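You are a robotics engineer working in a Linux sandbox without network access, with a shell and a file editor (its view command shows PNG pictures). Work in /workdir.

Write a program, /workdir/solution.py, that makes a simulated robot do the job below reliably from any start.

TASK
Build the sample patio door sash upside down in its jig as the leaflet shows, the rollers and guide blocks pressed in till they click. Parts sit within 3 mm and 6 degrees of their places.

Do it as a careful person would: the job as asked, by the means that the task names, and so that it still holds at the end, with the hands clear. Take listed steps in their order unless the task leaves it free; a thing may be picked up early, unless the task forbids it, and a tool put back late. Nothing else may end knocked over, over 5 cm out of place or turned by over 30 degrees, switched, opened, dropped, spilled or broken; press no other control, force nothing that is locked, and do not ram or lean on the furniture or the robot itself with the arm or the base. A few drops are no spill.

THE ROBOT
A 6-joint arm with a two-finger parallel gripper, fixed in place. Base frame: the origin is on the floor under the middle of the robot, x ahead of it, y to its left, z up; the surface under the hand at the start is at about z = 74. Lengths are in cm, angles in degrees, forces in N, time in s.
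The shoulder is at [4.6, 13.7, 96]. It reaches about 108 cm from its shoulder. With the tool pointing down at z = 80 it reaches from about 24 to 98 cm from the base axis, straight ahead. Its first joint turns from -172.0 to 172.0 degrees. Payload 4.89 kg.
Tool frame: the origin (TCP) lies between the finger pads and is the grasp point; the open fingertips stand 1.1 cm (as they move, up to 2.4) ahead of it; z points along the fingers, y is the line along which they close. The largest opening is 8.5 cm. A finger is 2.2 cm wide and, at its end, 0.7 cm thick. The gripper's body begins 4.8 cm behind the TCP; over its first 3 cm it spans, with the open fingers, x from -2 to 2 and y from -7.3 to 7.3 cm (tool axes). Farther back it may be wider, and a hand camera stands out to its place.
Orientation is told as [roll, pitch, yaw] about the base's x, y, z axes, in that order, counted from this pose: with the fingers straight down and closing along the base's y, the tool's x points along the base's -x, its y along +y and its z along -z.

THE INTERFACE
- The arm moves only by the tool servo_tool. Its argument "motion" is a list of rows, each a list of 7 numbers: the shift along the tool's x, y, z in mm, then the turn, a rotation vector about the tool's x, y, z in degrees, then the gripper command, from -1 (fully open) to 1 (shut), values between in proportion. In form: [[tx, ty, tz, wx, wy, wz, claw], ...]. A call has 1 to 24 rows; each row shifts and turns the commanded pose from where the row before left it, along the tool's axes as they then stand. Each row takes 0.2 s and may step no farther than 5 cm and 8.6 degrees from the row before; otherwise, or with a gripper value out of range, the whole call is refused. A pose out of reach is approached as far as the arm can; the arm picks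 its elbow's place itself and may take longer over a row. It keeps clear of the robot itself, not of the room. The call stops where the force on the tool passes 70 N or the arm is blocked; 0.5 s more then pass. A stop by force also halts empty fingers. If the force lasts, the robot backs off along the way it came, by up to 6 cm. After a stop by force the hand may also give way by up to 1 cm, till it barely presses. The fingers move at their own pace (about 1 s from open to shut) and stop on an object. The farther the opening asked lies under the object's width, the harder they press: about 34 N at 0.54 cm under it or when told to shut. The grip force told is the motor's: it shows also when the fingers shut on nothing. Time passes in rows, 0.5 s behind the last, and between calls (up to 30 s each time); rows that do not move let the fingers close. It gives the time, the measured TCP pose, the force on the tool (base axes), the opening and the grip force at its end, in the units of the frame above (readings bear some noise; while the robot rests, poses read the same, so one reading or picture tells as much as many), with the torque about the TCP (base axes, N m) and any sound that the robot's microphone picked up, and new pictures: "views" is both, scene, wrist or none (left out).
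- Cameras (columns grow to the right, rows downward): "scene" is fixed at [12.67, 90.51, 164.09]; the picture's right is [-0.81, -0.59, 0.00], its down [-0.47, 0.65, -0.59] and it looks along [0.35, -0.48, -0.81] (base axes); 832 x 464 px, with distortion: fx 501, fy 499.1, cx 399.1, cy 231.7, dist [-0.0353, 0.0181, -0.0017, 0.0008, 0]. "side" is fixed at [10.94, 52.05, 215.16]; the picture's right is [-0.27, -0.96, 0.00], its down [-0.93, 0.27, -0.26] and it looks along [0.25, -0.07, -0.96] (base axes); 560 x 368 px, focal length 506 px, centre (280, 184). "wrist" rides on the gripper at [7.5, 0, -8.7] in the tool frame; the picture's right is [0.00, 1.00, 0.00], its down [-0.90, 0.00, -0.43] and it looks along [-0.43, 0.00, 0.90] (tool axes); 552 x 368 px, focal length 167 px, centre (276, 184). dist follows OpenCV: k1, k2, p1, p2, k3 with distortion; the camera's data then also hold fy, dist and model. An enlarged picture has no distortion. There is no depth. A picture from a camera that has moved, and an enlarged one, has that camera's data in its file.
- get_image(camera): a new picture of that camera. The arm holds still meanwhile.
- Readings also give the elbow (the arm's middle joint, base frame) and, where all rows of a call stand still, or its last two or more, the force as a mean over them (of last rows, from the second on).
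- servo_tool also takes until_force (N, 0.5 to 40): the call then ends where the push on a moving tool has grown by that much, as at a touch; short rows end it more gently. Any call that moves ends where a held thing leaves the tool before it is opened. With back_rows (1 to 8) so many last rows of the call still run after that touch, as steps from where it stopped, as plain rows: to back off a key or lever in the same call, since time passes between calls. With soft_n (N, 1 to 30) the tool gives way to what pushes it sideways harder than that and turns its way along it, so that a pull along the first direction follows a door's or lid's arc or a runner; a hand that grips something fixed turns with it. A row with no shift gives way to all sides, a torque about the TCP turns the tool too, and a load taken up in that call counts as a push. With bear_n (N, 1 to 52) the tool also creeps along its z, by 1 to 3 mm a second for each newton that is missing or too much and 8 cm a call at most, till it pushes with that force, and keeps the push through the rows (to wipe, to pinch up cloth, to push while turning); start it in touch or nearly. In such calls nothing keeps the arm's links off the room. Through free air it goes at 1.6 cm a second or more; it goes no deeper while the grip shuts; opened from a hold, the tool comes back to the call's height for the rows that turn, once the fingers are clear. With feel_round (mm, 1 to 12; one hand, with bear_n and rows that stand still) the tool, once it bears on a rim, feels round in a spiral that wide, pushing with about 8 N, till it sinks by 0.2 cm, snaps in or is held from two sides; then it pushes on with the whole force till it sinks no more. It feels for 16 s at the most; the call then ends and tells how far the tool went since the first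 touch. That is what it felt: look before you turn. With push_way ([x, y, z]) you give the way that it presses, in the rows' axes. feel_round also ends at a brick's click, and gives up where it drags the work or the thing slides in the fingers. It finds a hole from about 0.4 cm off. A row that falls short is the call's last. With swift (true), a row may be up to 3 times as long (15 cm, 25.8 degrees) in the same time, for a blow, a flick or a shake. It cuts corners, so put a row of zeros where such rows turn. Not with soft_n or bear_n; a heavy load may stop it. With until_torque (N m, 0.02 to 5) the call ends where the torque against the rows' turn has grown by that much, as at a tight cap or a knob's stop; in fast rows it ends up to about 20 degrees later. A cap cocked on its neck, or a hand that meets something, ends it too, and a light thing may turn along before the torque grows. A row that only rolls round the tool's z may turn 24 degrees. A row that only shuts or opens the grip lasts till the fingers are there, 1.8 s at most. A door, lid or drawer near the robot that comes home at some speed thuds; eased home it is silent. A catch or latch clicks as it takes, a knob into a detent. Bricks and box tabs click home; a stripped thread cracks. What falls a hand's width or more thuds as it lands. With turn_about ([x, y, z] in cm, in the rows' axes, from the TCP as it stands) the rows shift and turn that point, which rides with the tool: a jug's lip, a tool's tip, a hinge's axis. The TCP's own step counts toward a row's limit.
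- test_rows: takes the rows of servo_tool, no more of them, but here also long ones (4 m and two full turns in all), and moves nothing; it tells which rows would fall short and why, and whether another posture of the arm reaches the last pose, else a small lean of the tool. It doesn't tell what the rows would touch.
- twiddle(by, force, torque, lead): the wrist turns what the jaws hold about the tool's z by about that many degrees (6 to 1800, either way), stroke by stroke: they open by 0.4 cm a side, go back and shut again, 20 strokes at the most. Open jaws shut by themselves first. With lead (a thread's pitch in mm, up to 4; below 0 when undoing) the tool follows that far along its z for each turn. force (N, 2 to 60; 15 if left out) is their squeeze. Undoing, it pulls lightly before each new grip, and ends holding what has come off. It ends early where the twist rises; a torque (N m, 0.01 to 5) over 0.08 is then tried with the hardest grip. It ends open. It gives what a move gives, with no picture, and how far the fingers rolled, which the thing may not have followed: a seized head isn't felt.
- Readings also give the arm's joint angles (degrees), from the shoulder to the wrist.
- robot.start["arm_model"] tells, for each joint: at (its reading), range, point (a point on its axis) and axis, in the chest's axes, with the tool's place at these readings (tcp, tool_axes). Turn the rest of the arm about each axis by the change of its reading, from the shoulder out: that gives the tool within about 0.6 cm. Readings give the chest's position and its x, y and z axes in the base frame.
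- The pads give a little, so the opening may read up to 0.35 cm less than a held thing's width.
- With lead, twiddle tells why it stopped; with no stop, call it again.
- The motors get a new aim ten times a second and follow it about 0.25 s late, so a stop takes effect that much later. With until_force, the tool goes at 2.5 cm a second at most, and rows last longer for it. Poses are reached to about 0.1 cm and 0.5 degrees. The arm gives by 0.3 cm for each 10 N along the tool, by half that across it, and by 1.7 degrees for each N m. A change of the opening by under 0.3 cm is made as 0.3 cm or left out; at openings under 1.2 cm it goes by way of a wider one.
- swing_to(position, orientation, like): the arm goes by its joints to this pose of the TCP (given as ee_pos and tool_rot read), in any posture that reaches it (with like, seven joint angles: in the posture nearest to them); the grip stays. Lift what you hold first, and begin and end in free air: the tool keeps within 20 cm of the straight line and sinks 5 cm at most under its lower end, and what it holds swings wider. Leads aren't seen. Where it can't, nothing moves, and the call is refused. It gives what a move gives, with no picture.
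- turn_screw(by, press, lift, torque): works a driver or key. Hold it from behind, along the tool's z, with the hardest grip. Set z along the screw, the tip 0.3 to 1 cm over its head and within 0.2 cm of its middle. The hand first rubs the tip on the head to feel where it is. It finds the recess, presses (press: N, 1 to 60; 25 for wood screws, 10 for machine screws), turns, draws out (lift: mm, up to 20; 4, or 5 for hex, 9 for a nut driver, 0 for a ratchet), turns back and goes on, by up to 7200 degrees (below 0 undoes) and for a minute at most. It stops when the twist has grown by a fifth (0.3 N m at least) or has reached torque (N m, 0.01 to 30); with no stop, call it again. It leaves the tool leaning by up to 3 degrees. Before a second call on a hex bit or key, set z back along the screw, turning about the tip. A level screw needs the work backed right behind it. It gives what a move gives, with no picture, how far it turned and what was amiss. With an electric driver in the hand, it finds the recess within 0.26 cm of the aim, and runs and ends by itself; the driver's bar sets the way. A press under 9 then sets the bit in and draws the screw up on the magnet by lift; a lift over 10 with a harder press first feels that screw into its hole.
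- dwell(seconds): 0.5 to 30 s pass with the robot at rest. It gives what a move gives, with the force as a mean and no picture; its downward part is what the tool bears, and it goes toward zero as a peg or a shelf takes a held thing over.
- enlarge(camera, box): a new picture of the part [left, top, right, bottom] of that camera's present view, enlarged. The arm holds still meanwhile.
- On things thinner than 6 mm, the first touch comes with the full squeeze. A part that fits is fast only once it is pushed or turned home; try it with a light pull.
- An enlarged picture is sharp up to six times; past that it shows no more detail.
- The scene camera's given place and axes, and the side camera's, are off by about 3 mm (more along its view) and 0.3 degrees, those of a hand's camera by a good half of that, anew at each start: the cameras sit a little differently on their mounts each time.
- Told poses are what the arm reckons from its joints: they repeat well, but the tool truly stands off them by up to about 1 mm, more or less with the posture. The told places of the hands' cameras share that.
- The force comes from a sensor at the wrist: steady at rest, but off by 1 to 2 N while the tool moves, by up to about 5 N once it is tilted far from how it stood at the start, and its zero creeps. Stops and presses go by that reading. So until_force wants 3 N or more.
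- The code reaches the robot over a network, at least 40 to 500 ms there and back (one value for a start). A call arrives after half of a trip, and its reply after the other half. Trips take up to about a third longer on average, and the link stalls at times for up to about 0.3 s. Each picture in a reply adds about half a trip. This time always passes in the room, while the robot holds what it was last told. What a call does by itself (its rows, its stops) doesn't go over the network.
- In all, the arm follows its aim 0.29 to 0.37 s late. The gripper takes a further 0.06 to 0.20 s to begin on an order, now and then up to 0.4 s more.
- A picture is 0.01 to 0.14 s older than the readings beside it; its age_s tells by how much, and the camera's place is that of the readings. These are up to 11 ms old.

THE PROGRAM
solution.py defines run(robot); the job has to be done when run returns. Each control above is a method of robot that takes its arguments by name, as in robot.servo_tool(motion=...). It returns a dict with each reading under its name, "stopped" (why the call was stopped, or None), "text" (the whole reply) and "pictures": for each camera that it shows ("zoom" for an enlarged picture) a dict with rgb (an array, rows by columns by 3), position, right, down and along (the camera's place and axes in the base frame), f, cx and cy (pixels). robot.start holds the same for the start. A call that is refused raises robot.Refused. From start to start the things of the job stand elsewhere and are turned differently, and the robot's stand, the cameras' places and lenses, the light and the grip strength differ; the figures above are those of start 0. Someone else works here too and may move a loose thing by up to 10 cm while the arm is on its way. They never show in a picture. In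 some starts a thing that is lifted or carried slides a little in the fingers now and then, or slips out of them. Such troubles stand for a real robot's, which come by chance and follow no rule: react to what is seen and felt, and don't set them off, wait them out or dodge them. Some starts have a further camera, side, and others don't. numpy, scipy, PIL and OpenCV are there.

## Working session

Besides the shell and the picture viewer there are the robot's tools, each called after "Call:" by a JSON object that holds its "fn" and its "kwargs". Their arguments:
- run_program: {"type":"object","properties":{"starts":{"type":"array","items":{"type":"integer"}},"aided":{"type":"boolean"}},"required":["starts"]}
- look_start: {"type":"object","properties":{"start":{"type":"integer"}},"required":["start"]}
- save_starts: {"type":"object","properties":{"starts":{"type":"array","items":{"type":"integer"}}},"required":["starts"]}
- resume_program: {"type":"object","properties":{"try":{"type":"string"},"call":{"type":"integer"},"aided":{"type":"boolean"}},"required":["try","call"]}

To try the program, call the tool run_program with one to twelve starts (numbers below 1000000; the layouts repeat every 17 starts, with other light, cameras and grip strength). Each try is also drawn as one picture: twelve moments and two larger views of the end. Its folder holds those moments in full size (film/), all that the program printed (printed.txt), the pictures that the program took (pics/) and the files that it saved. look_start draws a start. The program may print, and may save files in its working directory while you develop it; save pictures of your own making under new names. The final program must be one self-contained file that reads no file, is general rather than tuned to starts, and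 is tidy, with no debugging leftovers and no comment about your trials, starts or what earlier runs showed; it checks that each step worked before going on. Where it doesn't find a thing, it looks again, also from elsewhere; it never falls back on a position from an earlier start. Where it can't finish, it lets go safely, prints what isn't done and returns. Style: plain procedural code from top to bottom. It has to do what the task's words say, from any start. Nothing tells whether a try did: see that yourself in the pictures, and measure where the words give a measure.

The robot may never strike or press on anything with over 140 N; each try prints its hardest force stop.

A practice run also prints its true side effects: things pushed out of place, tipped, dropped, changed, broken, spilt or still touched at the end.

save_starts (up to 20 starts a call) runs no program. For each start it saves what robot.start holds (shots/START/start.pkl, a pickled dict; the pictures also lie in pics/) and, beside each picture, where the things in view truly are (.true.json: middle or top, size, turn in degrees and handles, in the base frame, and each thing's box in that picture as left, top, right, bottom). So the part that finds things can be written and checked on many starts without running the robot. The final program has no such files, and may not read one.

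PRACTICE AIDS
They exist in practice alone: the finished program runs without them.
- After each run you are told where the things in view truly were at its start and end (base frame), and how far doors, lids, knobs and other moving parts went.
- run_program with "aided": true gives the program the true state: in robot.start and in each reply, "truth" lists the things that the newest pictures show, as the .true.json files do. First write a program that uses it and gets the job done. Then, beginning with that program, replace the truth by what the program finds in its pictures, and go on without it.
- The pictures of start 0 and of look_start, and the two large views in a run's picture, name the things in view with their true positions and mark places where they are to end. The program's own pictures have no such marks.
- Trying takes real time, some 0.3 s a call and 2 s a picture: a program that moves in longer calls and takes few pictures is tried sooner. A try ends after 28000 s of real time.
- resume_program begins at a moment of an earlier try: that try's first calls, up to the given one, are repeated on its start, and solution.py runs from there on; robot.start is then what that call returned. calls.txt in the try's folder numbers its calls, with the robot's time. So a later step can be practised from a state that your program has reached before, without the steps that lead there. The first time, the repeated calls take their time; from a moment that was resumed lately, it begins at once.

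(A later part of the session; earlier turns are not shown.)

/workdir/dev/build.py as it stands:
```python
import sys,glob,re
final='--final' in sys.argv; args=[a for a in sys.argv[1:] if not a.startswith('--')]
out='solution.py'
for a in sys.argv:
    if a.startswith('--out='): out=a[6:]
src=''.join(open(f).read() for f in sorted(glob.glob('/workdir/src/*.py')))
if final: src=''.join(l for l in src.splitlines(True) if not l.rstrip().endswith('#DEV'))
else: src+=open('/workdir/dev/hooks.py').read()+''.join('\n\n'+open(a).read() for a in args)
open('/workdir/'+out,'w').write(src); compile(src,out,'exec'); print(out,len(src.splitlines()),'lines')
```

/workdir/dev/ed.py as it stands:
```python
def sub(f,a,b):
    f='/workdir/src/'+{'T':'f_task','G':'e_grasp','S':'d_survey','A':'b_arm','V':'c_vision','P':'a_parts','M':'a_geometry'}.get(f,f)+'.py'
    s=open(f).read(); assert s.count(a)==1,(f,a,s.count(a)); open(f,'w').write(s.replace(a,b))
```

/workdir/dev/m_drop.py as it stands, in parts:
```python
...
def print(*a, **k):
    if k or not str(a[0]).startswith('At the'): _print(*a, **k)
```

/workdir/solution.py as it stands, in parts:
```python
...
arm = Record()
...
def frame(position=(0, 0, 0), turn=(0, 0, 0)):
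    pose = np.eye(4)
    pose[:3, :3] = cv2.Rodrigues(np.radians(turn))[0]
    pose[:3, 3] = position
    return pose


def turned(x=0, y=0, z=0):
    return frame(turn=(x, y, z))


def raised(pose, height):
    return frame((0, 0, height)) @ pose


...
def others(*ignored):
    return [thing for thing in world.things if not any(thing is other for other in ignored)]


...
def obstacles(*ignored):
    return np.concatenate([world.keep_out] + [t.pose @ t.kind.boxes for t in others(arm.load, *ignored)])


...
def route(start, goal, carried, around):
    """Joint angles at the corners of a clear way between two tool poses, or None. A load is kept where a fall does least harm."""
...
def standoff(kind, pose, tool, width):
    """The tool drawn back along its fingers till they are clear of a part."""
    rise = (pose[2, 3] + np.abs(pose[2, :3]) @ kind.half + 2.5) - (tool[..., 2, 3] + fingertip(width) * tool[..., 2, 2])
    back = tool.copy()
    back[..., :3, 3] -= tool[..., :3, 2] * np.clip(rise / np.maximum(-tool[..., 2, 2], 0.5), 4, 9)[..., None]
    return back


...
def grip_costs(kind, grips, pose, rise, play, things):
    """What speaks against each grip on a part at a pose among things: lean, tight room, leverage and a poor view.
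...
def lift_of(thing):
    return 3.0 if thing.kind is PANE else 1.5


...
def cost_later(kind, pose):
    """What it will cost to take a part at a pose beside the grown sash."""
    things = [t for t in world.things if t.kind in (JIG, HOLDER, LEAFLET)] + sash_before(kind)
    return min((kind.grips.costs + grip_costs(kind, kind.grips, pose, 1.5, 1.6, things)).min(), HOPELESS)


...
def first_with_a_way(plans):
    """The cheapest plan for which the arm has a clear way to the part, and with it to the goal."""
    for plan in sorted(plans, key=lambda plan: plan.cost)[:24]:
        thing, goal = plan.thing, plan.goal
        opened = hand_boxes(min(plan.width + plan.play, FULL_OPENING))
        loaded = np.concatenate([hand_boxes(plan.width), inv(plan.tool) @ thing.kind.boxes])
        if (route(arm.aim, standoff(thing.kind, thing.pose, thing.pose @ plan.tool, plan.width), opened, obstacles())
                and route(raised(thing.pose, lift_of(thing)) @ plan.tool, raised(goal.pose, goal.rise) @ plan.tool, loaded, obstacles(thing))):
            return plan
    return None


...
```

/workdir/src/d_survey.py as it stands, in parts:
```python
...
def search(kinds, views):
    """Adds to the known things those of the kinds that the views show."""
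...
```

```bash
cd /workdir/dev; cat > t35.py <<'EOF'
import glob,re,numpy as np,collections
C=collections.defaultdict(lambda:[0,0])
for f in sorted(glob.glob('/workdir/runs/0*/o.txt')):
    T=open(f).read()
    if 'DROP' in T or f.split('/')[3]<'026': continue
    for blk in T.split('] STEP ')[1:]:
        h=blk.split('\n')[0]; m=re.search(r'(head rail|roller rail|corner peg|stile|pane|roller|guide block|dust seal) [\d.]+ pick .* ([\d.]+) ([\d.]+) (True|False)',h)
        if not m: continue
        blk=blk.split('DUMP')[0]
        if '] hold' not in blk and 'slipped' not in blk: continue
        k=(m.group(1),m.group(2) if m.group(1)=='roller' else '')
        C[k][0]+=1; C[k][1]+='slipped out' in blk
for k,v in sorted(C.items()): print(k,v,'%.1f%%'%(100*v[1]/v[0]))
EOF
python3 t35.py; grep -B7 -A2 "left the tool" ../runs/054_start127/o.txt | cut -c1-260 | sed -n 11,60p
```

```text
('corner peg', '') [262, 9] 3.4%
('dust seal', '') [64, 2] 3.1%
('guide block', '') [122, 4] 3.3%
('head rail', '') [72, 4] 5.6%
('pane', '') [77, 2] 2.6%
('roller', '0.84') [21, 2] 9.5%
('roller', '1.40') [2, 0] 0.0%
('roller', '2.40') [1, 1] 100.0%
('roller', '5.00') [152, 12] 7.9%
('roller', '5.50') [1, 1] 100.0%
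('roller rail', '') [98, 5] 5.1%
('stile', '') [138, 6] 4.3%
--
[52]   servo 1  [0.1  0.16] t657.3 [71.57, 7.45, 80.47] [0.0, 0.1, 60.0] F[-0.7, -0.3, 0.1] w7.0  
[52]   servo 3  [0.1  0.16] t658.6 [71.57, 7.45, 80.45] [0.0, 0.1, 60.0] F[-0.6, -0.2, 0.4] w7.0  
[52] look roller [71.36  6.98 74.69] [ 90.   0. 150.] [74.  0.  1.] 0.80 148 shift [0.04 0.04] ERR [ 0.06  0.08 -0.01] yaw 150.0/150.0 tilt 90.0/90
[52]   servo 3  [0.11 0.22] t660.1 [71.6, 7.44, 80.56] [0.0, 0.1, 60.2] F[-0.6, -0.1, 0.3] w7.0  
[52]   servo 8 {'until_force': 8} [0.12 0.22] t662.5 [71.57, 7.41, 76.5] [0.0, 0.1, 60.2] F[-0.6, -0.2, 0.2] w7.0  
[52]   servo 1  [0.09 0.22] t664.7 [71.59, 7.43, 76.5] [0.0, 0.1, 60.2] F[-0.5, -0.2, -0.1] w5.01  
[52]   servo 2  [0.12 0.22] t665.8 [71.59, 7.41, 78.04] [0.0, 0.1, 60.2] F[-0.4, -0.3, -0.8] w5.01  
[53]   servo 24  [0.1  0.25] t668.2 [72.36, 7.39, 89.76] [-0.2, 0.0, 60.2] F[-0.4, 0.0, -0.2] w2.21 stopped in row 5: the held thing left the tool; the commanded pose is now the measured one 
[53]   servo 5  [0.11 0.25] t670.0 [72.36, 7.39, 89.78] [-0.2, 0.0, 60.2] F[-0.2, 0.0, -0.5] w0.0  
[53] TROUBLE the roller slipped out of the fingers
--
[60] look roller [78.04  7.55 74.69] [-90.    0.   92.6] [ 34.  17. -25.] 0.58 120 shift [0.01 0.23] ERR [ 0.14  0.15 -0.01] yaw 92.6/-87.0 tilt 90.0/90
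[60]   servo 3  [0.12 0.2 ] t713.4 [74.89, 7.36, 80.0] [-0.2, -30.1, 2.6] F[0.3, 0.2, 1.2] w7.03  
[60]   servo 9 {'until_force': 8} [0.05 0.19] t715.9 [76.96, 7.48, 76.54] [-0.2, -30.0, 2.6] F[0.1, -0.1, 1.5] w7.03  
[60]   servo 1  [0.07 0.19] t718.1 [76.95, 7.48, 76.56] [-0.2, -30.0, 2.6] F[-0.2, 0.0, 1.6] w5.01  
[60]   servo 2  [0.05 0.19] t719.2 [76.97, 7.48, 78.05] [-0.2, -30.0, 2.6] F[0.1, 0.3, 0.2] w5.01  
[60]   servo 2  [0.06 0.19] t720.5 [76.97, 7.46, 80.04] [-0.2, -30.0, 2.6] F[-0.3, 0.1, -0.1] w5.01  
[60]   servo 3 {'until_force': 12} [0.12 0.31] t721.8 [75.87, 8.02, 79.63] [-13.2, -25.8, 18.7] F[0.4, -0.2, 0.8] w5.01  
[60]   servo 24  [0.14 0.15] t725.6 [69.9, 10.84, 83.82] [-31.8, 35.2, 77.8] F[0.8, -1.0, 1.8] w1.57 stopped in row 17: the held thing left the tool; the commanded pose is now the measured on 
[60]   servo 5  [0.14 0.24] t727.4 [69.9, 10.85, 83.82] [-31.9, 35.2, 77.8] F[1.2, -0.8, 2.3] w0.0  
[60] TROUBLE the roller slipped out of the fingers
--
[63]   servo 4 {'until_force': 12} [0.14 0.27] t765.3 [73.04, 13.19, 80.47] [-0.1, 0.0, 101.4] F[-0.3, -0.1, 0.1] w7.03  
[63]   servo 3  [0.14 0.27] t766.6 [73.04, 13.19, 80.47] [-0.1, 0.0, 101.4] F[-0.5, -0.1, -0.1] w7.03  
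[63] look roller [73.27 12.6  74.69] [-90.    0.   11.1] [58.  4.  2.] 0.69 150 shift [0.02 0.03] ERR [ 0.07  0.1  -0.01] yaw 11.1/11.0 tilt 90.0/90
[63]   servo 3  [0.08 0.24] t768.2 [73.12, 13.13, 80.45] [-0.1, 0.0, 100.9] F[-0.8, 0.0, 0.3] w7.03  
[63]   servo 9 {'until_force': 8} [0.12 0.24] t770.7 [73.05, 13.13, 76.48] [-0.1, 0.0, 100.9] F[-0.6, -0.1, 0.3] w7.03  
[63]   servo 1  [0.12 0.29] t772.9 [73.05, 13.13, 76.49] [-0.2, 0.0, 100.9] F[-0.6, -0.4, 0.5] w5.01  
[63]   servo 2  [0.11 0.29] t774.0 [73.06, 13.13, 78.0] [-0.2, 0.0, 100.9] F[-0.3, -0.2, -0.8] w5.01  
[65]   servo 24  [0.07 0.45] t776.5 [71.36, 12.49, 89.17] [-0.2, 0.3, 100.9] F[-0.4, 0.0, -0.1] w1.93 stopped in row 5: the held thing left the tool; the commanded pose is now the measured one 
[65]   servo 5  [0.07 0.4 ] t778.3 [71.37, 12.49, 89.12] [0.0, 0.3, 100.9] F[-0.5, -0.1, 0.0] w0.0  
[65] TROUBLE the roller slipped out of the fingers
--
[68]   servo 4 {'until_force': 12} [0.11 0.39] t819.5 [68.36, 11.52, 80.6] [0.3, 0.2, -166.0] F[-0.2, -0.2, 0.0] w7.0  
[68]   servo 3  [0.1  0.36] t820.8 [68.36, 11.53, 80.59] [0.3, 0.2, -165.9] F[-0.3, -0.6, -0.2] w7.0  
[68] look roller [68.93 11.67 74.69] [-90.    0.  104.1] [70.  5. -2.] 0.77 148 shift [0.02 0.11] ERR [ 0.13  0.07 -0.01] yaw 104.1/-76.0 tilt 90.0/90
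[68]   servo 3  [0.13 0.35] t822.3 [68.25, 11.45, 80.51] [0.3, 0.2, -166.1] F[-0.6, 0.0, -0.2] w7.0  
[68]   servo 9 {'until_force': 8} [0.08 0.35] t824.9 [68.3, 11.48, 76.54] [0.3, 0.2, -166.1] F[-0.8, -0.1, 0.1] w7.0  
[68]   servo 1  [0.1  0.35] t827.0 [68.31, 11.48, 76.57] [0.3, 0.2, -166.1] F[-0.9, -0.3, 2.8] w5.01  
[68]   servo 2  [0.11 0.35] t828.2 [68.26, 11.47, 78.01] [0.3, 0.2, -166.1] F[-0.5, -0.4, -1.1] w5.01  
[69]   servo 24  [0.08 0.14] t830.5 [68.2, 8.77, 88.03] [0.1, 0.0, -166.1] F[-0.8, -0.3, -0.4] w2.16 stopped in row 4: the held thing left the tool; the commanded pose is now the measured one 
[69]   servo 5  [0.08 0.18] t832.2 [68.21, 8.76, 88.03] [0.1, -0.1, -166.1] F[-0.5, -0.2, -0.5] w0.0  
[69] TROUBLE the roller slipped out of the fingers
```

```bash
cd /workdir; python3 dev/build.py --final; awk 'length>140{print NR": "length": "$0}' solution.py; python3 -m pyflakes solution.py 2>&1 | head; sed -n '/sliding a part that/,/the steps of the leaflet/p' solution.py
```

```text
solution.py 2059 lines
1405: 147:     table = [taking[best] + grip_costs(thing.kind, grips, rest.pose, rest.rise, 1.6, others(thing)) + rest.cost + cost_later(thing.kind, rest.pose)
1417: 143:                 and route(raised(thing.pose, lift_of(thing)) @ plan.tool, raised(goal.pose, goal.rise) @ plan.tool, loaded, obstacles(thing))):
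1473: 142:     leans = [turned()] + [frame(turn=way * lean) for lean in (15, 30, 45) for way in np.array([[1, 0, 0], [-1, 0, 0], [0, 1, 0], [0, -1, 0]])]
python3.13: No module named pyflakes
# ---------------------------------------------------------------- sliding a part that cannot be taken

def fingers_on(spot, turns):
    """Poses of the shut hand, turned in some ways from pointing down, with the lowest part of its fingertips on a spot."""
    tools = np.array(turns) @ POINTING_DOWN
    for tool in tools:
        corners = np.c_[rectangle(1.1, 0.7), np.zeros(4)] @ tool[:3, :3].T
        touching = corners[corners[:, 2] < corners[:, 2].min() + 0.04].mean(0)
        tool[:3, 3] = spot - fingertip(0) * tool[:3, 2] - touching * [0.7, 0.7, 1]
    return tools


def bearing_spot(thing):
    """Where to bear on a lying part: on the middle of its top, or toward the low edge of a pane that is propped up."""
    face = max((thing.pose @ thing.kind.boxes[0] @ turn for turn in FACES_UP), key=lambda face: unit(face[:3, 2])[2])
    slope = face[2, :2] * (thing.kind is PANE)
    return apply(face, (*-0.5 * slope / max(*np.abs(slope), 1), 1))


def slides_of(thing):
    """Shifts along the bench, past the other things, that leave a part better placed; the best come first.

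    A pane that lies flat can only be taken where it stands out over the bench's edge.
    """
    kind, start, around = thing.kind, settled(thing.kind, thing.pose), obstacles(thing)
    depth, spot_depth = apply(inv(world.bench), [start[:3, 3], bearing_spot(thing)])[:, 0] + BENCH_DEPTH / 2
    shifts = [length * turned(z=yaw)[:3, 0] for yaw in range(0, 360, 20) for length in (4, 6, 8, 11, 15, 19)]
    shifts = [shift for shift in shifts if min(depth, spot_depth) + shift[0] > (2 if kind is PANE else 7)]
    if kind is PANE and (apart(start, thing.pose) < (0.6, 4)).all():
        shifts += [(2.3 - depth, side, 0) for side in range(-20, 21, 2)]

    def drawback(shift, gap):
        pose = frame(shift) @ start
        taking = (kind.grips.costs + grip_costs(kind, kind.grips, pose, lift_of(thing), 2, others(thing))).min()
        return min(taking, HOPELESS) + 0.15 * (shift @ world.bench[:3, 0]) - 0.5 * gap

    body = frame((0, 0, 0.1)) @ start @ kind.boxes * [1, 10 if kind is PANE else 1, 1, 1]
    slides, now = [], drawback(np.zeros(3), clearance(body[None], around)[0])
    for shift in np.array(shifts) @ world.bench[:3, :3].T:
        passed = np.array([frame(part) @ body for part in np.linspace(0, shift, 16)])
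        gaps = np.array([clearance(passed, obstacle[None]) for obstacle in around])
        if gaps[:, -1].min() > 0.5 and (gaps > np.minimum(gaps[:, :1], 0.5) - 0.1).all():
            slides.append((drawback(shift, gaps[:, -1].min()), shift))
    return [shift for cost, shift in sorted(slides, key=lambda slide: slide[0] + 0.15 * norm(slide[1])) if cost < now - 1]


def sliding_plan(thing):
    """The best way to slide a part under the shut fingertips, or None. The hand may lean where it has no room upright."""
    start, spot, around = settled(thing.kind, thing.pose), bearing_spot(thing), obstacles(thing)
    if start[2, 3] > world.top + 3 or strayed(thing.pose):
        return None
    leans = [turned()] + [frame(turn=way * lean) for lean in (15, 30, 45) for way in np.array([[1, 0, 0], [-1, 0, 0], [0, 1, 0], [0, -1, 0]])]
    tools = fingers_on(spot, [turned(z=yaw) @ lean for lean in leans for yaw in range(0, 360, 15)])
    sinking = max(spot[2] - bearing_spot(part_of(thing.kind, start))[2], 0)
    shifts = slides_of(thing)
    for margin, shift in itertools.product((1.5, 0.25), shifts[:30]):
        left = tools
        for step in [(0, 0, 3), *np.linspace(0, shift, 10), *np.linspace(shift / 3, shift, 7) - [0, 0, sinking], shift + [0, 0, 3]]:
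            joints, reached = joints_for(frame(step) @ left)
            boxes = arm_boxes(joints, hand_boxes(0))
            left = left[reached & (clearance(boxes, around) > margin) & (off_bench(boxes) > 0.2)]
        for tool in sorted(left, key=lambda tool: tool[2, 2] + 1e-5 * apart(tool, arm.aim)[1])[:3]:
            if route(arm.aim, raised(tool, 3), hand_boxes(0), obstacles()):
                return Record(thing=thing, tool=tool, slide=shift, cost=0)
    return None


# ---------------------------------------------------------------- the steps of the leaflet
```

```bash
cd /workdir; python3 - <<'EOF'
exec(open('/workdir/dev/ed.py').read())
sub('G','''    table = [taking[best] + grip_costs(thing.kind, grips, rest.pose, rest.rise, 1.6, others(thing)) + rest.cost + cost_later(thing.kind, rest.pose)
             for rest in rests]''','''    table = [taking[best] + grip_costs(thing.kind, grips, rest.pose, rest.rise, 1.6, others(thing))
             + rest.cost + cost_later(thing.kind, rest.pose) for rest in rests]''')
sub('G','''        if (route(arm.aim, standoff(thing.kind, thing.pose, thing.pose @ plan.tool, plan.width), opened, obstacles())
                and route(raised(thing.pose, lift_of(thing)) @ plan.tool, raised(goal.pose, goal.rise) @ plan.tool, loaded, obstacles(thing))):
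''','''        lifted, arrived = raised(thing.pose, lift_of(thing)) @ plan.tool, raised(goal.pose, goal.rise) @ plan.tool
        if (route(arm.aim, standoff(thing.kind, thing.pose, thing.pose @ plan.tool, plan.width), opened, obstacles())
                and route(lifted, arrived, loaded, obstacles(thing))):
''')
sub('G','''    leans = [turned()] + [frame(turn=way * lean) for lean in (15, 30, 45) for way in np.array([[1, 0, 0], [-1, 0, 0], [0, 1, 0], [0, -1, 0]])]
''','''    leans = [turned()] + [lean for angle in (15, -15, 30, -30, 45, -45) for lean in (turned(x=angle), turned(y=angle))]
''')
sub('G','''slide=shift, cost=0)''','''slide=shift)''')
EOF
grep -n "best.cost\|plan.cost" src/f_task.py; python3 dev/build.py --final; rm -rf dev/src_077; cp -r src dev/src_077; cp solution.py dev/solution_077.py
```

```text
368:                plan.cost += max(later) - hemmed
371:        if best and best.cost < HOPELESS:
400:    note('STEP', step.name, plan.thing.kind.name, float(plan.cost), 'pick', show(plan.thing.pose @ plan.tool), 'place', show(plan.goal.pose @ plan.tool), plan.width, plan.skew, plan.goal.final)  #DEV
solution.py 2060 lines
```

Call:
{"fn": "run_program", "kwargs": {"starts": [141,142,143,144,145,146,147,148,149,150,151,152], "aided": false}}

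```text
start 141: the program ran to its end; ended at 690 s after 359 calls; force stops 0; side effects: none; picture: runs/077_start141/film.png
truly, at the start (base frame, cm): head rail middle [61.8, 73.2, 75.6], turned -101.0 degrees; corner peg middle [55.6, 82.4, 76.5], turned 109.0 degrees; corner peg middle [81.6, 46.6, 76.5], turned -62.0 degrees; corner peg middle [65.9, 47.5, 76.5], turned 75.0 degrees; corner peg middle [69.6, 73.7, 76.5], turned 47.0 degrees; sash stile middle [89.2, 27.3, 80.0], turned 130.0 degrees; sash stile middle [77.2, 28.8, 80.0], turned 128.0 degrees; acrylic pane middle [78.9, 72.7, 81.5], turned -115.0 degrees; roller rail middle [60.5, 44.8, 76.2], turned -96.0 degrees; dust seal middle [81.9, 39.3, 75.2], turned -156.0 degrees; sash roller middle [68.0, 13.0, 74.7], turned 34.0 degrees; guide block middle [66.2, 21.8, 75.1], turned -43.0 degrees; sash roller middle [59.3, 26.2, 74.7], turned 113.0 degrees; guide block middle [73.8, 20.9, 75.1], turned 26.0 degrees; track brush middle [78.7, -5.3, 78.3], turned -90.0 degrees; oil bottle middle [82.0, 0.7, 78.9], turned -90.0 degrees
truly, at the end (base frame, cm): head rail middle [73.5, 47.5, 76.4], turned -90.0 degrees; corner peg middle [73.4, 57.4, 89.9], turned 90.0 degrees; corner peg middle [73.6, 37.6, 77.9], turned -90.0 degrees; corner peg middle [73.5, 57.4, 77.9], turned 0.0 degrees; corner peg middle [73.6, 37.6, 89.9], turned 90.0 degrees; sash stile middle [73.5, 57.4, 84.0], turned -90.0 degrees; sash stile middle [73.6, 37.7, 84.0], turned 90.0 degrees; acrylic pane middle [73.5, 47.5, 83.9], turned -90.0 degrees; roller rail middle [73.5, 47.5, 92.2], turned -90.0 degrees; dust seal middle [73.5, 47.5, 94.4], turned -90.0 degrees; sash roller middle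 [73.5, 42.0, 93.9], turned 90.0 degrees; guide block middle [73.5, 57.4, 94.3], turned 1.0 degrees; sash roller middle [73.5, 53.0, 93.9], turned 91.0 degrees; guide block middle [73.5, 37.6, 94.3], turned -1.0 degrees; leaflet middle [93.2, 66.9, 88.7], turned -89.0 degrees; pane holder middle [79.1, 72.6, 75.5], turned -115.0 degrees
The sash is built.

start 142: the program ran to its end; ended at 760 s after 387 calls; force stops 0; side effects: none; picture: runs/077_start142/film.png
truly, at the start (base frame, cm): head rail middle [47.5, 74.9, 75.6], turned -84.0 degrees; corner peg middle [47.1, 60.1, 76.5], turned -117.0 degrees; corner peg middle [40.4, 77.6, 76.5], turned -114.0 degrees; corner peg middle [64.4, 59.2, 76.5], turned -169.0 degrees; corner peg middle [40.9, 42.3, 76.5], turned -74.0 degrees; sash stile middle [46.9, 9.2, 80.0], turned -61.0 degrees; sash stile middle [51.9, 31.1, 80.0], turned -68.0 degrees; acrylic pane middle [56.5, 67.0, 81.5], turned -70.0 degrees; roller rail middle [40.7, 58.0, 76.2], turned 83.0 degrees; dust seal middle [63.8, 9.3, 75.2], turned -57.0 degrees; sash roller middle [56.3, 19.7, 74.7], turned 113.0 degrees; guide block middle [65.9, 26.6, 75.1], turned -149.0 degrees; sash roller middle [69.3, 19.8, 74.7], turned -93.0 degrees; guide block middle [72.4, 34.5, 75.1], turned -122.0 degrees
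truly, at the end (base frame, cm): head rail middle [58.5, 42.5, 76.4], turned -90.0 degrees; corner peg middle [58.5, 32.6, 77.9], turned -90.0 degrees; corner peg middle [58.6, 52.4, 77.9], turned -179.0 degrees; corner peg middle [58.6, 52.4, 89.9], turned 180.0 degrees; corner peg middle [58.5, 32.5, 89.9], turned -90.0 degrees; sash stile middle [58.5, 32.5, 84.0], turned 90.0 degrees; sash stile middle [58.6, 52.4, 84.0], turned -88.0 degrees; acrylic pane middle [58.5, 42.4, 83.9], turned -90.0 degrees; roller rail middle [58.5, 42.4, 92.2], turned 90.0 degrees; dust seal middle [58.5, 42.4, 94.4], turned -90.0 degrees; sash roller middle [58.5, 36.9, 93.9], turned 90.0 degrees; guide block middle [58.5, 32.5, 94.3], turned -89.0 degrees; sash roller middle [58.5, 47.9, 93.9], turned 90.0 degrees; guide block middle [58.5, 52.3, 94.3], turned -91.0 degrees; leaflet middle [76.0, 62.3, 88.7], turned -93.0 degrees; pane holder middle [56.7, 67.1, 75.5], turned -70.0 degrees
The sash is built.

start 143: the program ran to its end; ended at 787 s after 374 calls; force stops 0; side effects: none; picture: runs/077_start143/film.png
truly, at the start (base frame, cm): head rail middle [50.1, 59.4, 75.6], turned -87.0 degrees; corner peg middle [56.0, 55.6, 76.5], turned -33.0 degrees; corner peg middle [55.6, 64.6, 76.5], turned 164.0 degrees; corner peg middle [55.6, 38.6, 76.5], turned -144.0 degrees; corner peg middle [54.3, 43.8, 76.5], turned 27.0 degrees; sash stile middle [48.3, 21.2, 80.0], turned 82.0 degrees; sash stile middle [47.8, 4.9, 80.0], turned 86.0 degrees; acrylic pane middle [68.8, 60.0, 81.5], turned -90.0 degrees; roller rail middle [54.2, 21.8, 76.2], turned -86.0 degrees; dust seal middle [67.1, -4.8, 75.2], turned 165.0 degrees; sash roller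 middle [47.5, 14.9, 74.7], turned -167.0 degrees; guide block middle [76.5, 17.8, 75.1], turned 139.0 degrees; sash roller middle [70.0, 7.9, 74.7], turned 115.0 degrees; guide block middle [72.0, 15.9, 75.1], turned 159.0 degrees; oil bottle middle [72.0, -14.3, 78.9], turned -90.0 degrees; track brush middle [68.7, -20.3, 78.3], turned -90.0 degrees
truly, at the end (base frame, cm): head rail middle [63.5, 32.5, 76.4], turned -90.0 degrees; corner peg middle [63.4, 42.5, 89.9], turned 180.0 degrees; corner peg middle [63.4, 22.7, 77.9], turned -180.0 degrees; corner peg middle [63.5, 42.4, 77.9], turned 0.0 degrees; sash stile middle [63.4, 22.7, 84.0], turned 90.0 degrees; sash stile middle [63.5, 42.4, 84.0], turned -90.0 degrees; acrylic pane middle [63.4, 32.6, 83.9], turned -90.0 degrees; roller rail middle [63.4, 32.6, 92.2], turned -90.0 degrees; dust seal middle [63.5, 32.6, 94.4], turned -90.0 degrees; sash roller middle [63.4, 27.1, 93.9], turned -90.0 degrees; guide block middle [63.4, 22.7, 94.3], turned 179.0 degrees; sash roller middle [63.5, 38.1, 93.9], turned 90.0 degrees; guide block middle [63.5, 42.5, 94.3], turned -178.0 degrees; leaflet middle [81.8, 53.0, 88.7], turned -94.0 degrees; pane holder middle [69.1, 60.0, 75.5], turned -90.0 degrees
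The sash is built.

start 144: the program ran to its end; ended at 921 s after 378 calls; force stops 0; side effects: none; picture: runs/077_start144/film.png
truly, at the start (base frame, cm): head rail middle [64.2, 58.8, 75.6], turned -91.0 degrees; corner peg middle [68.6, 72.0, 76.5], turned -116.0 degrees; corner peg middle [56.0, 59.4, 76.5], turned -29.0 degrees; corner peg middle [81.2, 48.8, 76.5], turned -17.0 degrees; corner peg middle [77.3, 73.8, 76.5], turned 136.0 degrees; sash stile middle [86.1, 25.0, 80.0], turned 151.0 degrees; sash stile middle [74.9, 9.8, 80.0], turned -147.0 degrees; acrylic pane middle [75.8, 62.3, 81.5], turned -99.0 degrees; roller rail middle [62.5, 34.3, 76.2], turned -103.0 degrees; dust seal middle [57.9, 19.3, 75.2], turned -143.0 degrees; sash roller middle [84.7, 3.1, 74.7], turned 137.0 degrees; guide block middle [87.4, 13.0, 75.1], turned 103.0 degrees; sash roller middle [80.6, 17.7, 74.7], turned 109.0 degrees; guide block middle [57.0, 13.6, 75.1], turned -40.0 degrees; oil bottle middle [82.0, -9.3, 78.9], turned -90.0 degrees; track brush middle [78.7, -15.3, 78.3], turned -90.0 degrees
truly, at the end (base frame, cm): head rail middle [73.5, 37.5, 76.4], turned -90.0 degrees; corner peg middle [73.6, 27.7, 89.9], turned -90.0 degrees; corner peg middle [73.5, 47.4, 77.9], turned -89.0 degrees; corner peg middle [73.6, 27.6, 77.9], turned 0.0 degrees; corner peg middle [73.5, 47.5, 89.9], turned -179.0 degrees; sash stile middle [73.5, 47.5, 84.0], turned -88.0 degrees; sash stile middle [73.6, 27.6, 84.0], turned 90.0 degrees; acrylic pane middle [73.6, 37.6, 83.9], turned -90.0 degrees; roller rail middle [73.6, 37.6, 92.2], turned -89.0 degrees; dust seal middle [73.6, 37.6, 94.4], turned -90.0 degrees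; sash roller middle [73.5, 43.1, 93.9], turned 90.0 degrees; guide block middle [73.7, 27.7, 94.3], turned 91.0 degrees; sash roller middle [73.6, 32.1, 93.9], turned 91.0 degrees; guide block middle [73.5, 47.5, 94.3], turned 1.0 degrees; leaflet middle [92.0, 58.7, 88.7], turned -91.0 degrees; pane holder middle [76.1, 62.3, 75.5], turned -99.0 degrees
At the head rail: the head rail is not where it was.
The sash is built.

start 145: the program ran to its end; ended at 950 s after 444 calls; force stops 0; side effects: none; picture: runs/077_start145/film.png
truly, at the start (base frame, cm): head rail middle [48.4, 43.7, 75.6], turned 90.0 degrees; corner peg middle [58.9, 60.5, 76.5], turned -52.0 degrees; corner peg middle [55.2, 70.6, 76.5], turned 152.0 degrees; corner peg middle [49.4, 74.1, 76.5], turned 155.0 degrees; corner peg middle [54.2, 63.8, 76.5], turned 54.0 degrees; sash stile middle [69.4, 22.1, 80.0], turned -55.0 degrees; sash stile middle [66.3, 10.9, 80.0], turned -177.0 degrees; acrylic pane middle [66.0, 64.1, 81.5], turned -97.0 degrees; roller rail middle [53.6, 40.1, 76.2], turned -88.0 degrees; dust seal middle [76.6, 8.0, 75.2], turned -166.0 degrees; sash roller middle [56.0, 18.3, 74.7], turned -135.0 degrees; guide block middle [74.1, 14.4, 75.1], turned 105.0 degrees; sash roller middle [78.1, 26.3, 74.7], turned -130.0 degrees; guide block middle [53.7, 11.2, 75.1], turned 37.0 degrees; oil bottle middle [72.0, -9.3, 78.9], turned -90.0 degrees
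truly, at the end (base frame, cm): head rail middle [63.5, 37.6, 76.4], turned 90.0 degrees; corner peg middle [63.5, 47.5, 89.9], turned -90.0 degrees; corner peg middle [63.6, 27.6, 89.9], turned 90.0 degrees; corner peg middle [63.5, 47.5, 77.9], turned 90.0 degrees; corner peg middle [63.6, 27.6, 77.9], turned 0.0 degrees; sash stile middle [63.5, 47.4, 84.0], turned -89.0 degrees; sash stile middle [63.5, 27.6, 84.0], turned 90.0 degrees; acrylic pane middle [63.5, 37.5, 83.9], turned -90.0 degrees; roller rail middle [63.6, 37.5, 92.2], turned -90.0 degrees; dust seal middle [63.5, 37.5, 94.4], turned -90.0 degrees; sash roller middle [63.6, 32.0, 93.9], turned 90.0 degrees; guide block middle [63.6, 27.6, 94.3], turned 90.0 degrees; sash roller middle [63.6, 43.0, 93.9], turned -90.0 degrees; guide block middle [63.6, 47.4, 94.3], turned 90.0 degrees; leaflet middle [81.7, 55.8, 88.7], turned -92.0 degrees; pane holder middle [66.3, 64.1, 75.5], turned -97.0 degrees
At the first upper peg: the corner peg slipped out of the fingers.
At the second roller: the roller slipped out of the fingers.
At the first guide block: the guide block slipped out of the fingers.
The sash is built.

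start 146: the program ran to its end; ended at 743 s after 384 calls; force stops 0; side effects: none; picture: runs/077_start146/film.png
truly, at the start (base frame, cm): head rail middle [52.3, 65.4, 75.6], turned -85.0 degrees; corner peg middle [62.2, 62.8, 76.5], turned 110.0 degrees; corner peg middle [58.5, 68.1, 76.5], turned 171.0 degrees; corner peg middle [60.7, 55.2, 76.5], turned 107.0 degrees; corner peg middle [68.3, 19.9, 76.5], turned -49.0 degrees; sash stile middle [59.0, 38.6, 80.0], turned 122.0 degrees; sash stile middle [61.7, -3.5, 80.0], turned 123.0 degrees; acrylic pane middle [75.3, 62.4, 81.5], turned -83.0 degrees; roller rail middle [52.5, 40.2, 76.2], turned -98.0 degrees; dust seal middle [77.3, 36.2, 75.2], turned 140.0 degrees; sash roller middle [58.6, 19.4, 74.7], turned -61.0 degrees; guide block middle [78.0, 22.4, 75.1], turned -33.0 degrees; sash roller middle [70.2, 12.7, 74.7], turned 50.0 degrees; guide block middle [63.4, 9.2, 75.1], turned 110.0 degrees; track brush middle [73.7, -15.3, 78.3], turned -90.0 degrees; oil bottle middle [77.0, -9.3, 78.9], turned -90.0 degrees
truly, at the end (base frame, cm): head rail middle [68.5, 37.5, 76.4], turned -90.0 degrees; corner peg middle [68.5, 47.4, 77.9], turned 89.0 degrees; corner peg middle [68.4, 27.6, 89.9], turned 180.0 degrees; corner peg middle [68.4, 27.6, 77.9], turned 90.0 degrees; corner peg middle [68.5, 47.4, 89.9], turned 0.0 degrees; sash stile middle [68.4, 27.6, 84.0], turned 90.0 degrees; sash stile middle [68.5, 47.4, 84.0], turned -90.0 degrees; acrylic pane middle [68.4, 37.5, 83.9], turned -90.0 degrees; roller rail middle [68.5, 37.5, 92.2], turned -90.0 degrees; dust seal middle [68.5, 37.5, 94.4], turned 90.0 degrees; sash roller middle [68.5,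 43.0, 93.9], turned 90.0 degrees; guide block middle [68.5, 27.6, 94.3], turned 0.0 degrees; sash roller middle [68.5, 32.0, 93.9], turned 90.0 degrees; guide block middle [68.5, 47.4, 94.3], turned 92.0 degrees; leaflet middle [88.1, 57.9, 88.7], turned -91.0 degrees; pane holder middle [75.5, 62.5, 75.5], turned -83.0 degrees
At the first roller: the roller is not where it was.
The sash is built.

start 147: the program ran to its end; ended at 918 s after 410 calls; force stops 0; side effects: none; picture: runs/077_start147/film.png
truly, at the start (base frame, cm): head rail middle [54.1, 70.6, 75.6], turned -91.0 degrees; corner peg middle [66.6, 79.9, 76.5], turned 123.0 degrees; corner peg middle [77.2, 55.6, 76.5], turned 80.0 degrees; corner peg middle [49.4, 59.4, 76.5], turned -90.0 degrees; corner peg middle [71.9, 81.1, 76.5], turned 69.0 degrees; sash stile middle [61.6, 7.3, 80.0], turned 117.0 degrees; sash stile middle [90.8, 34.0, 80.0], turned 66.0 degrees; acrylic pane middle [63.6, 68.2, 81.5], turned -122.0 degrees; roller rail middle [55.7, 44.8, 76.2], turned -106.0 degrees; dust seal middle [56.2, 11.2, 75.2], turned 8.0 degrees; sash roller middle [70.9, 21.4, 74.7], turned -61.0 degrees; guide block middle [62.1, 20.4, 75.1], turned -2.0 degrees; sash roller middle [81.0, 37.1, 74.7], turned 100.0 degrees; guide block middle [72.8, 15.4, 75.1], turned -70.0 degrees
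truly, at the end (base frame, cm): head rail middle [68.5, 42.6, 76.4], turned -90.0 degrees; corner peg middle [68.5, 32.7, 89.9], turned 0.0 degrees; corner peg middle [68.4, 32.6, 77.9], turned 90.0 degrees; corner peg middle [68.5, 52.5, 77.9], turned -90.0 degrees; corner peg middle [68.5, 52.5, 89.9], turned 90.0 degrees; sash stile middle [68.5, 32.7, 84.0], turned 91.0 degrees; sash stile middle [68.5, 52.5, 84.0], turned -90.0 degrees; acrylic pane middle [68.5, 42.7, 83.9], turned -90.0 degrees; roller rail middle [68.5, 42.6, 92.2], turned -90.0 degrees; dust seal middle [68.5, 42.5, 94.4], turned 90.0 degrees; sash roller middle [68.5, 37.1, 93.9], turned 90.0 degrees; guide block middle [68.5, 52.5, 94.3], turned -1.0 degrees; sash roller middle [68.5, 48.1, 93.9], turned 90.0 degrees; guide block middle [68.5, 32.7, 94.3], turned -91.0 degrees; leaflet middle [87.7, 63.4, 88.7], turned -90.0 degrees; pane holder middle [63.8, 68.0, 75.5], turned -122.0 degrees
The sash is built.

start 148: the program ran to its end; ended at 726 s after 362 calls; force stops 0; side effects: none; picture: runs/077_start148/film.png
truly, at the start (base frame, cm): head rail middle [54.0, 65.6, 75.6], turned -93.0 degrees; corner peg middle [59.6, 61.0, 76.5], turned -40.0 degrees; corner peg middle [59.4, 41.0, 76.5], turned 33.0 degrees; corner peg middle [66.6, 52.7, 76.5], turned 156.0 degrees; corner peg middle [67.3, 72.3, 76.5], turned 27.0 degrees; sash stile middle [56.5, 34.0, 80.0], turned 103.0 degrees; sash stile middle [70.0, 14.3, 80.0], turned -66.0 degrees; acrylic pane middle [74.4, 62.7, 81.5], turned -90.0 degrees; roller rail middle [83.8, 24.7, 76.2], turned 47.0 degrees; dust seal middle [81.1, 5.5, 75.2], turned -47.0 degrees; sash roller middle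 [64.6, 3.8, 74.7], turned -41.0 degrees; guide block middle [56.9, 14.8, 75.1], turned 43.0 degrees; sash roller middle [50.3, 36.3, 74.7], turned 104.0 degrees; guide block middle [61.5, 11.8, 75.1], turned 162.0 degrees; track brush middle [73.7, -15.3, 78.3], turned -90.0 degrees; oil bottle middle [77.0, -9.3, 78.9], turned -90.0 degrees
truly, at the end (base frame, cm): head rail middle [68.5, 37.6, 76.4], turned -90.0 degrees; corner peg middle [68.4, 47.5, 77.9], turned -90.0 degrees; corner peg middle [68.4, 27.7, 89.9], turned 0.0 degrees; corner peg middle [68.5, 27.7, 77.9], turned -180.0 degrees; corner peg middle [68.4, 47.5, 89.9], turned 0.0 degrees; sash stile middle [68.4, 27.7, 84.0], turned 90.0 degrees; sash stile middle [68.4, 47.5, 84.0], turned -90.0 degrees; acrylic pane middle [68.4, 37.6, 83.9], turned -90.0 degrees; roller rail middle [68.4, 37.6, 92.2], turned 90.0 degrees; dust seal middle [68.4, 37.6, 94.4], turned -90.0 degrees; sash roller middle [68.4, 43.1, 93.9], turned 90.0 degrees; guide block middle [68.4, 27.7, 94.3], turned 89.0 degrees; sash roller middle [68.4, 32.1, 93.9], turned 90.0 degrees; guide block middle [68.4, 47.5, 94.3], turned -180.0 degrees; leaflet middle [87.0, 57.4, 88.7], turned -92.0 degrees; pane holder middle [74.6, 62.7, 75.5], turned -90.0 degrees
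The sash is built.

start 149: the program ran to its end; ended at 877 s after 449 calls; force stops 0; side effects: none; picture: runs/077_start149/film.png
truly, at the start (base frame, cm): head rail middle [54.6, 71.9, 75.6], turned -90.0 degrees; corner peg middle [63.5, 65.4, 76.5], turned 13.0 degrees; corner peg middle [67.0, 70.2, 76.5], turned -156.0 degrees; corner peg middle [59.4, 77.8, 76.5], turned 119.0 degrees; corner peg middle [68.7, 65.5, 76.5], turned -152.0 degrees; sash stile middle [80.0, 16.6, 80.0], turned -86.0 degrees; sash stile middle [74.7, 51.5, 80.0], turned -105.0 degrees; acrylic pane middle [73.3, 79.5, 81.5], turned -89.0 degrees; roller rail middle [55.8, 41.4, 76.2], turned -98.0 degrees; dust seal middle [61.1, 24.2, 75.2], turned -98.0 degrees; sash roller middle [58.2, 16.7, 74.7], turned -174.0 degrees; guide block middle [72.2, 25.7, 75.1], turned 126.0 degrees; sash roller middle [86.5, 38.6, 74.7], turned 110.0 degrees; guide block middle [66.1, 30.4, 75.1], turned -156.0 degrees; oil bottle middle [77.0, 0.7, 78.9], turned -90.0 degrees; track brush middle [73.7, -5.3, 78.3], turned -90.0 degrees
truly, at the end (base frame, cm): head rail middle [68.5, 47.6, 76.4], turned -90.0 degrees; corner peg middle [68.4, 57.5, 77.9], turned 0.0 degrees; corner peg middle [68.6, 37.7, 89.9], turned -179.0 degrees; corner peg middle [68.4, 57.6, 89.9], turned 91.0 degrees; corner peg middle [68.6, 37.7, 77.9], turned -179.0 degrees; sash stile middle [68.6, 37.7, 84.0], turned 91.0 degrees; sash stile middle [68.4, 57.6, 84.0], turned -90.0 degrees; acrylic pane middle [68.5, 47.6, 83.9], turned -90.0 degrees; roller rail middle [68.5, 47.7, 92.2], turned -89.0 degrees; dust seal middle [68.5, 47.7, 94.4], turned -89.0 degrees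; sash roller middle [68.6, 42.2, 93.9], turned 91.0 degrees; guide block middle [68.4, 57.6, 94.3], turned -180.0 degrees; sash roller middle [68.5, 53.2, 93.9], turned 91.0 degrees; guide block middle [68.6, 37.8, 94.3], turned 180.0 degrees; leaflet middle [86.1, 67.5, 88.7], turned -92.0 degrees
At the first stile: the stile slipped out of the fingers.
At the first roller: the roller slipped out of the fingers.
The sash is built.

start 150: the program ran to its end; ended at 770 s after 366 calls; force stops 0; side effects: none; picture: runs/077_start150/film.png
truly, at the start (base frame, cm): head rail middle [50.6, 66.2, 75.6], turned -91.0 degrees; corner peg middle [61.4, 54.7, 76.5], turned 154.0 degrees; corner peg middle [65.5, 55.3, 76.5], turned -13.0 degrees; corner peg middle [52.7, 49.6, 76.5], turned 68.0 degrees; corner peg middle [69.4, 38.8, 76.5], turned 59.0 degrees; sash stile middle [66.9, 13.3, 80.0], turned -98.0 degrees; sash stile middle [49.7, 16.7, 80.0], turned -126.0 degrees; acrylic pane middle [64.9, 69.1, 81.5], turned -87.0 degrees; roller rail middle [51.5, 33.3, 76.2], turned 97.0 degrees; dust seal middle [75.2, 5.7, 75.2], turned 113.0 degrees; sash roller middle [48.5, 10.1, 74.7], turned 71.0 degrees; guide block middle [84.1, 14.8, 75.1], turned 137.0 degrees; sash roller middle [57.3, 12.9, 74.7], turned 3.0 degrees; guide block middle [55.5, 2.5, 75.1], turned -39.0 degrees; oil bottle middle [72.0, -9.3, 78.9], turned -90.0 degrees; track brush middle [68.7, -15.3, 78.3], turned -90.0 degrees
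truly, at the end (base frame, cm): head rail middle [63.5, 37.6, 76.4], turned -90.0 degrees; corner peg middle [63.5, 27.6, 89.9], turned 90.0 degrees; corner peg middle [63.6, 47.5, 89.9], turned 0.0 degrees; corner peg middle [63.5, 47.5, 77.9], turned 90.0 degrees; corner peg middle [63.5, 27.6, 77.9], turned 90.0 degrees; sash stile middle [63.6, 47.5, 84.0], turned -90.0 degrees; sash stile middle [63.5, 27.6, 84.0], turned 90.0 degrees; acrylic pane middle [63.5, 37.6, 83.9], turned -90.0 degrees; roller rail middle [63.6, 37.6, 92.2], turned 90.0 degrees; dust seal middle [63.6, 37.5, 94.4], turned 90.0 degrees; sash roller middle [63.5, 32.1, 93.9], turned 89.0 degrees; guide block middle [63.6, 47.5, 94.3], turned 180.0 degrees; sash roller middle [63.6, 43.1, 93.9], turned 89.0 degrees; guide block middle [63.5, 27.7, 94.3], turned 0.0 degrees; leaflet middle [81.0, 52.2, 88.7], turned -87.0 degrees; pane holder middle [65.1, 69.1, 75.5], turned -87.0 degrees
The sash is built.

start 151: the program ran to its end; ended at 2817 s after 1822 calls; force stops 0; side effects: none; picture: runs/077_start151/film.png
truly, at the start (base frame, cm): head rail middle [64.6, 53.3, 75.6], turned -86.0 degrees; corner peg middle [67.5, 36.8, 76.5], turned -174.0 degrees; corner peg middle [70.7, 62.5, 76.5], turned 157.0 degrees; corner peg middle [72.9, 71.9, 76.5], turned 4.0 degrees; corner peg middle [69.8, 44.6, 76.5], turned 144.0 degrees; sash stile middle [98.7, 2.3, 80.0], turned -154.0 degrees; sash stile middle [69.1, 28.3, 80.0], turned -130.0 degrees; acrylic pane middle [83.1, 61.0, 81.5], turned -98.0 degrees; roller rail middle [63.6, 24.1, 76.2], turned -91.0 degrees; dust seal middle [90.9, 28.3, 75.2], turned -1.0 degrees; sash roller middle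 [69.1, 9.2, 74.7], turned -102.0 degrees; guide block middle [68.8, -0.1, 75.1], turned -17.0 degrees; sash roller middle [91.7, 8.4, 74.7], turned -79.0 degrees; guide block middle [71.2, 16.5, 75.1], turned -34.0 degrees
truly, at the end (base frame, cm): head rail middle [78.5, 32.5, 76.4], turned -90.0 degrees; corner peg middle [78.6, 22.5, 89.9], turned -180.0 degrees; corner peg middle [78.5, 42.4, 77.9], turned -180.0 degrees; corner peg middle [78.5, 42.4, 89.9], turned 0.0 degrees; corner peg middle [78.6, 22.6, 77.9], turned 90.0 degrees; sash stile middle [78.5, 42.4, 84.0], turned -90.0 degrees; sash stile middle [78.6, 22.5, 84.0], turned 90.0 degrees; acrylic pane middle [78.6, 32.5, 83.9], turned -90.0 degrees; roller rail middle [78.6, 32.5, 92.2], turned -90.0 degrees; dust seal middle [90.9, 28.3, 75.2], turned -1.0 degrees; sash roller middle [78.6, 38.0, 93.9], turned -90.0 degrees; guide block middle [66.7, 60.9, 75.1], turned 90.0 degrees; sash roller middle [78.6, 27.0, 93.9], turned 90.0 degrees; guide block middle [78.6, 22.6, 94.3], turned 0.0 degrees; pane holder middle [83.6, 60.9, 75.5], turned -98.0 degrees; square spindle middle [73.5, 81.3, 78.5], turned -90.0 degrees
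At the head rail: the head rail would not go in.
At the first stile: the first stile would not go in.
At the first stile: the first stile would not go in.
At the first roller: the first roller would not go in.
At the second roller: the roller slipped out of the fingers.
At the second roller: the roller slipped out of the fingers.
At the second guide block: the second guide block would not go in.
At the second guide block: the guide block slipped out of the fingers.
At the second guide block: the second guide block would not go in.
At the second guide block: the second guide block would not go in.
At the second guide block: the second guide block would not go in.
At the second guide block: the second guide block would not go in.
At the second guide block: the second guide block would not go in.
At the second guide block: the second guide block would not go in.
Stopped: the second guide block could not be brought to its place
Not done: second guide block, dust seal

start 152: the program ran to its end; ended at 756 s after 358 calls; force stops 0; side effects: none; picture: runs/077_start152/film.png
truly, at the start (base frame, cm): head rail middle [51.9, 63.6, 75.6], turned 104.0 degrees; corner peg middle [60.3, 67.7, 76.5], turned -102.0 degrees; corner peg middle [69.2, 41.5, 76.5], turned -139.0 degrees; corner peg middle [60.6, 59.8, 76.5], turned 71.0 degrees; corner peg middle [59.1, 78.0, 76.5], turned -80.0 degrees; sash stile middle [56.1, 34.4, 80.0], turned 160.0 degrees; sash stile middle [74.1, -0.1, 80.0], turned -86.0 degrees; acrylic pane middle [69.1, 65.2, 81.5], turned -93.0 degrees; roller rail middle [48.1, 30.3, 76.2], turned -93.0 degrees; dust seal middle [67.5, 10.2, 75.2], turned 110.0 degrees; sash roller middle [50.3, 13.2, 74.7], turned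 8.0 degrees; guide block middle [74.3, 22.2, 75.1], turned 100.0 degrees; sash roller middle [61.6, 5.4, 74.7], turned 40.0 degrees; guide block middle [79.1, 24.7, 75.1], turned 9.0 degrees
truly, at the end (base frame, cm): head rail middle [63.5, 37.5, 76.4], turned 90.0 degrees; corner peg middle [63.5, 47.3, 77.9], turned -90.0 degrees; corner peg middle [63.6, 27.6, 77.9], turned -180.0 degrees; corner peg middle [63.6, 27.6, 89.9], turned 90.0 degrees; corner peg middle [63.5, 47.4, 89.9], turned -90.0 degrees; sash stile middle [63.6, 27.6, 84.0], turned 91.0 degrees; sash stile middle [63.5, 47.4, 84.0], turned -90.0 degrees; acrylic pane middle [63.5, 37.5, 83.9], turned -90.0 degrees; roller rail middle [63.5, 37.5, 92.2], turned -90.0 degrees; dust seal middle [63.5, 37.5, 94.4], turned 91.0 degrees; sash roller middle [63.6, 32.0, 93.9], turned 90.0 degrees; guide block middle [63.6, 27.6, 94.3], turned 90.0 degrees; sash roller middle [63.5, 43.0, 93.9], turned 90.0 degrees; guide block middle [63.5, 47.4, 94.3], turned 0.0 degrees; leaflet middle [82.2, 54.4, 88.7], turned -94.0 degrees; pane holder middle [69.5, 65.2, 75.5], turned -93.0 degrees
The sash is built.
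```

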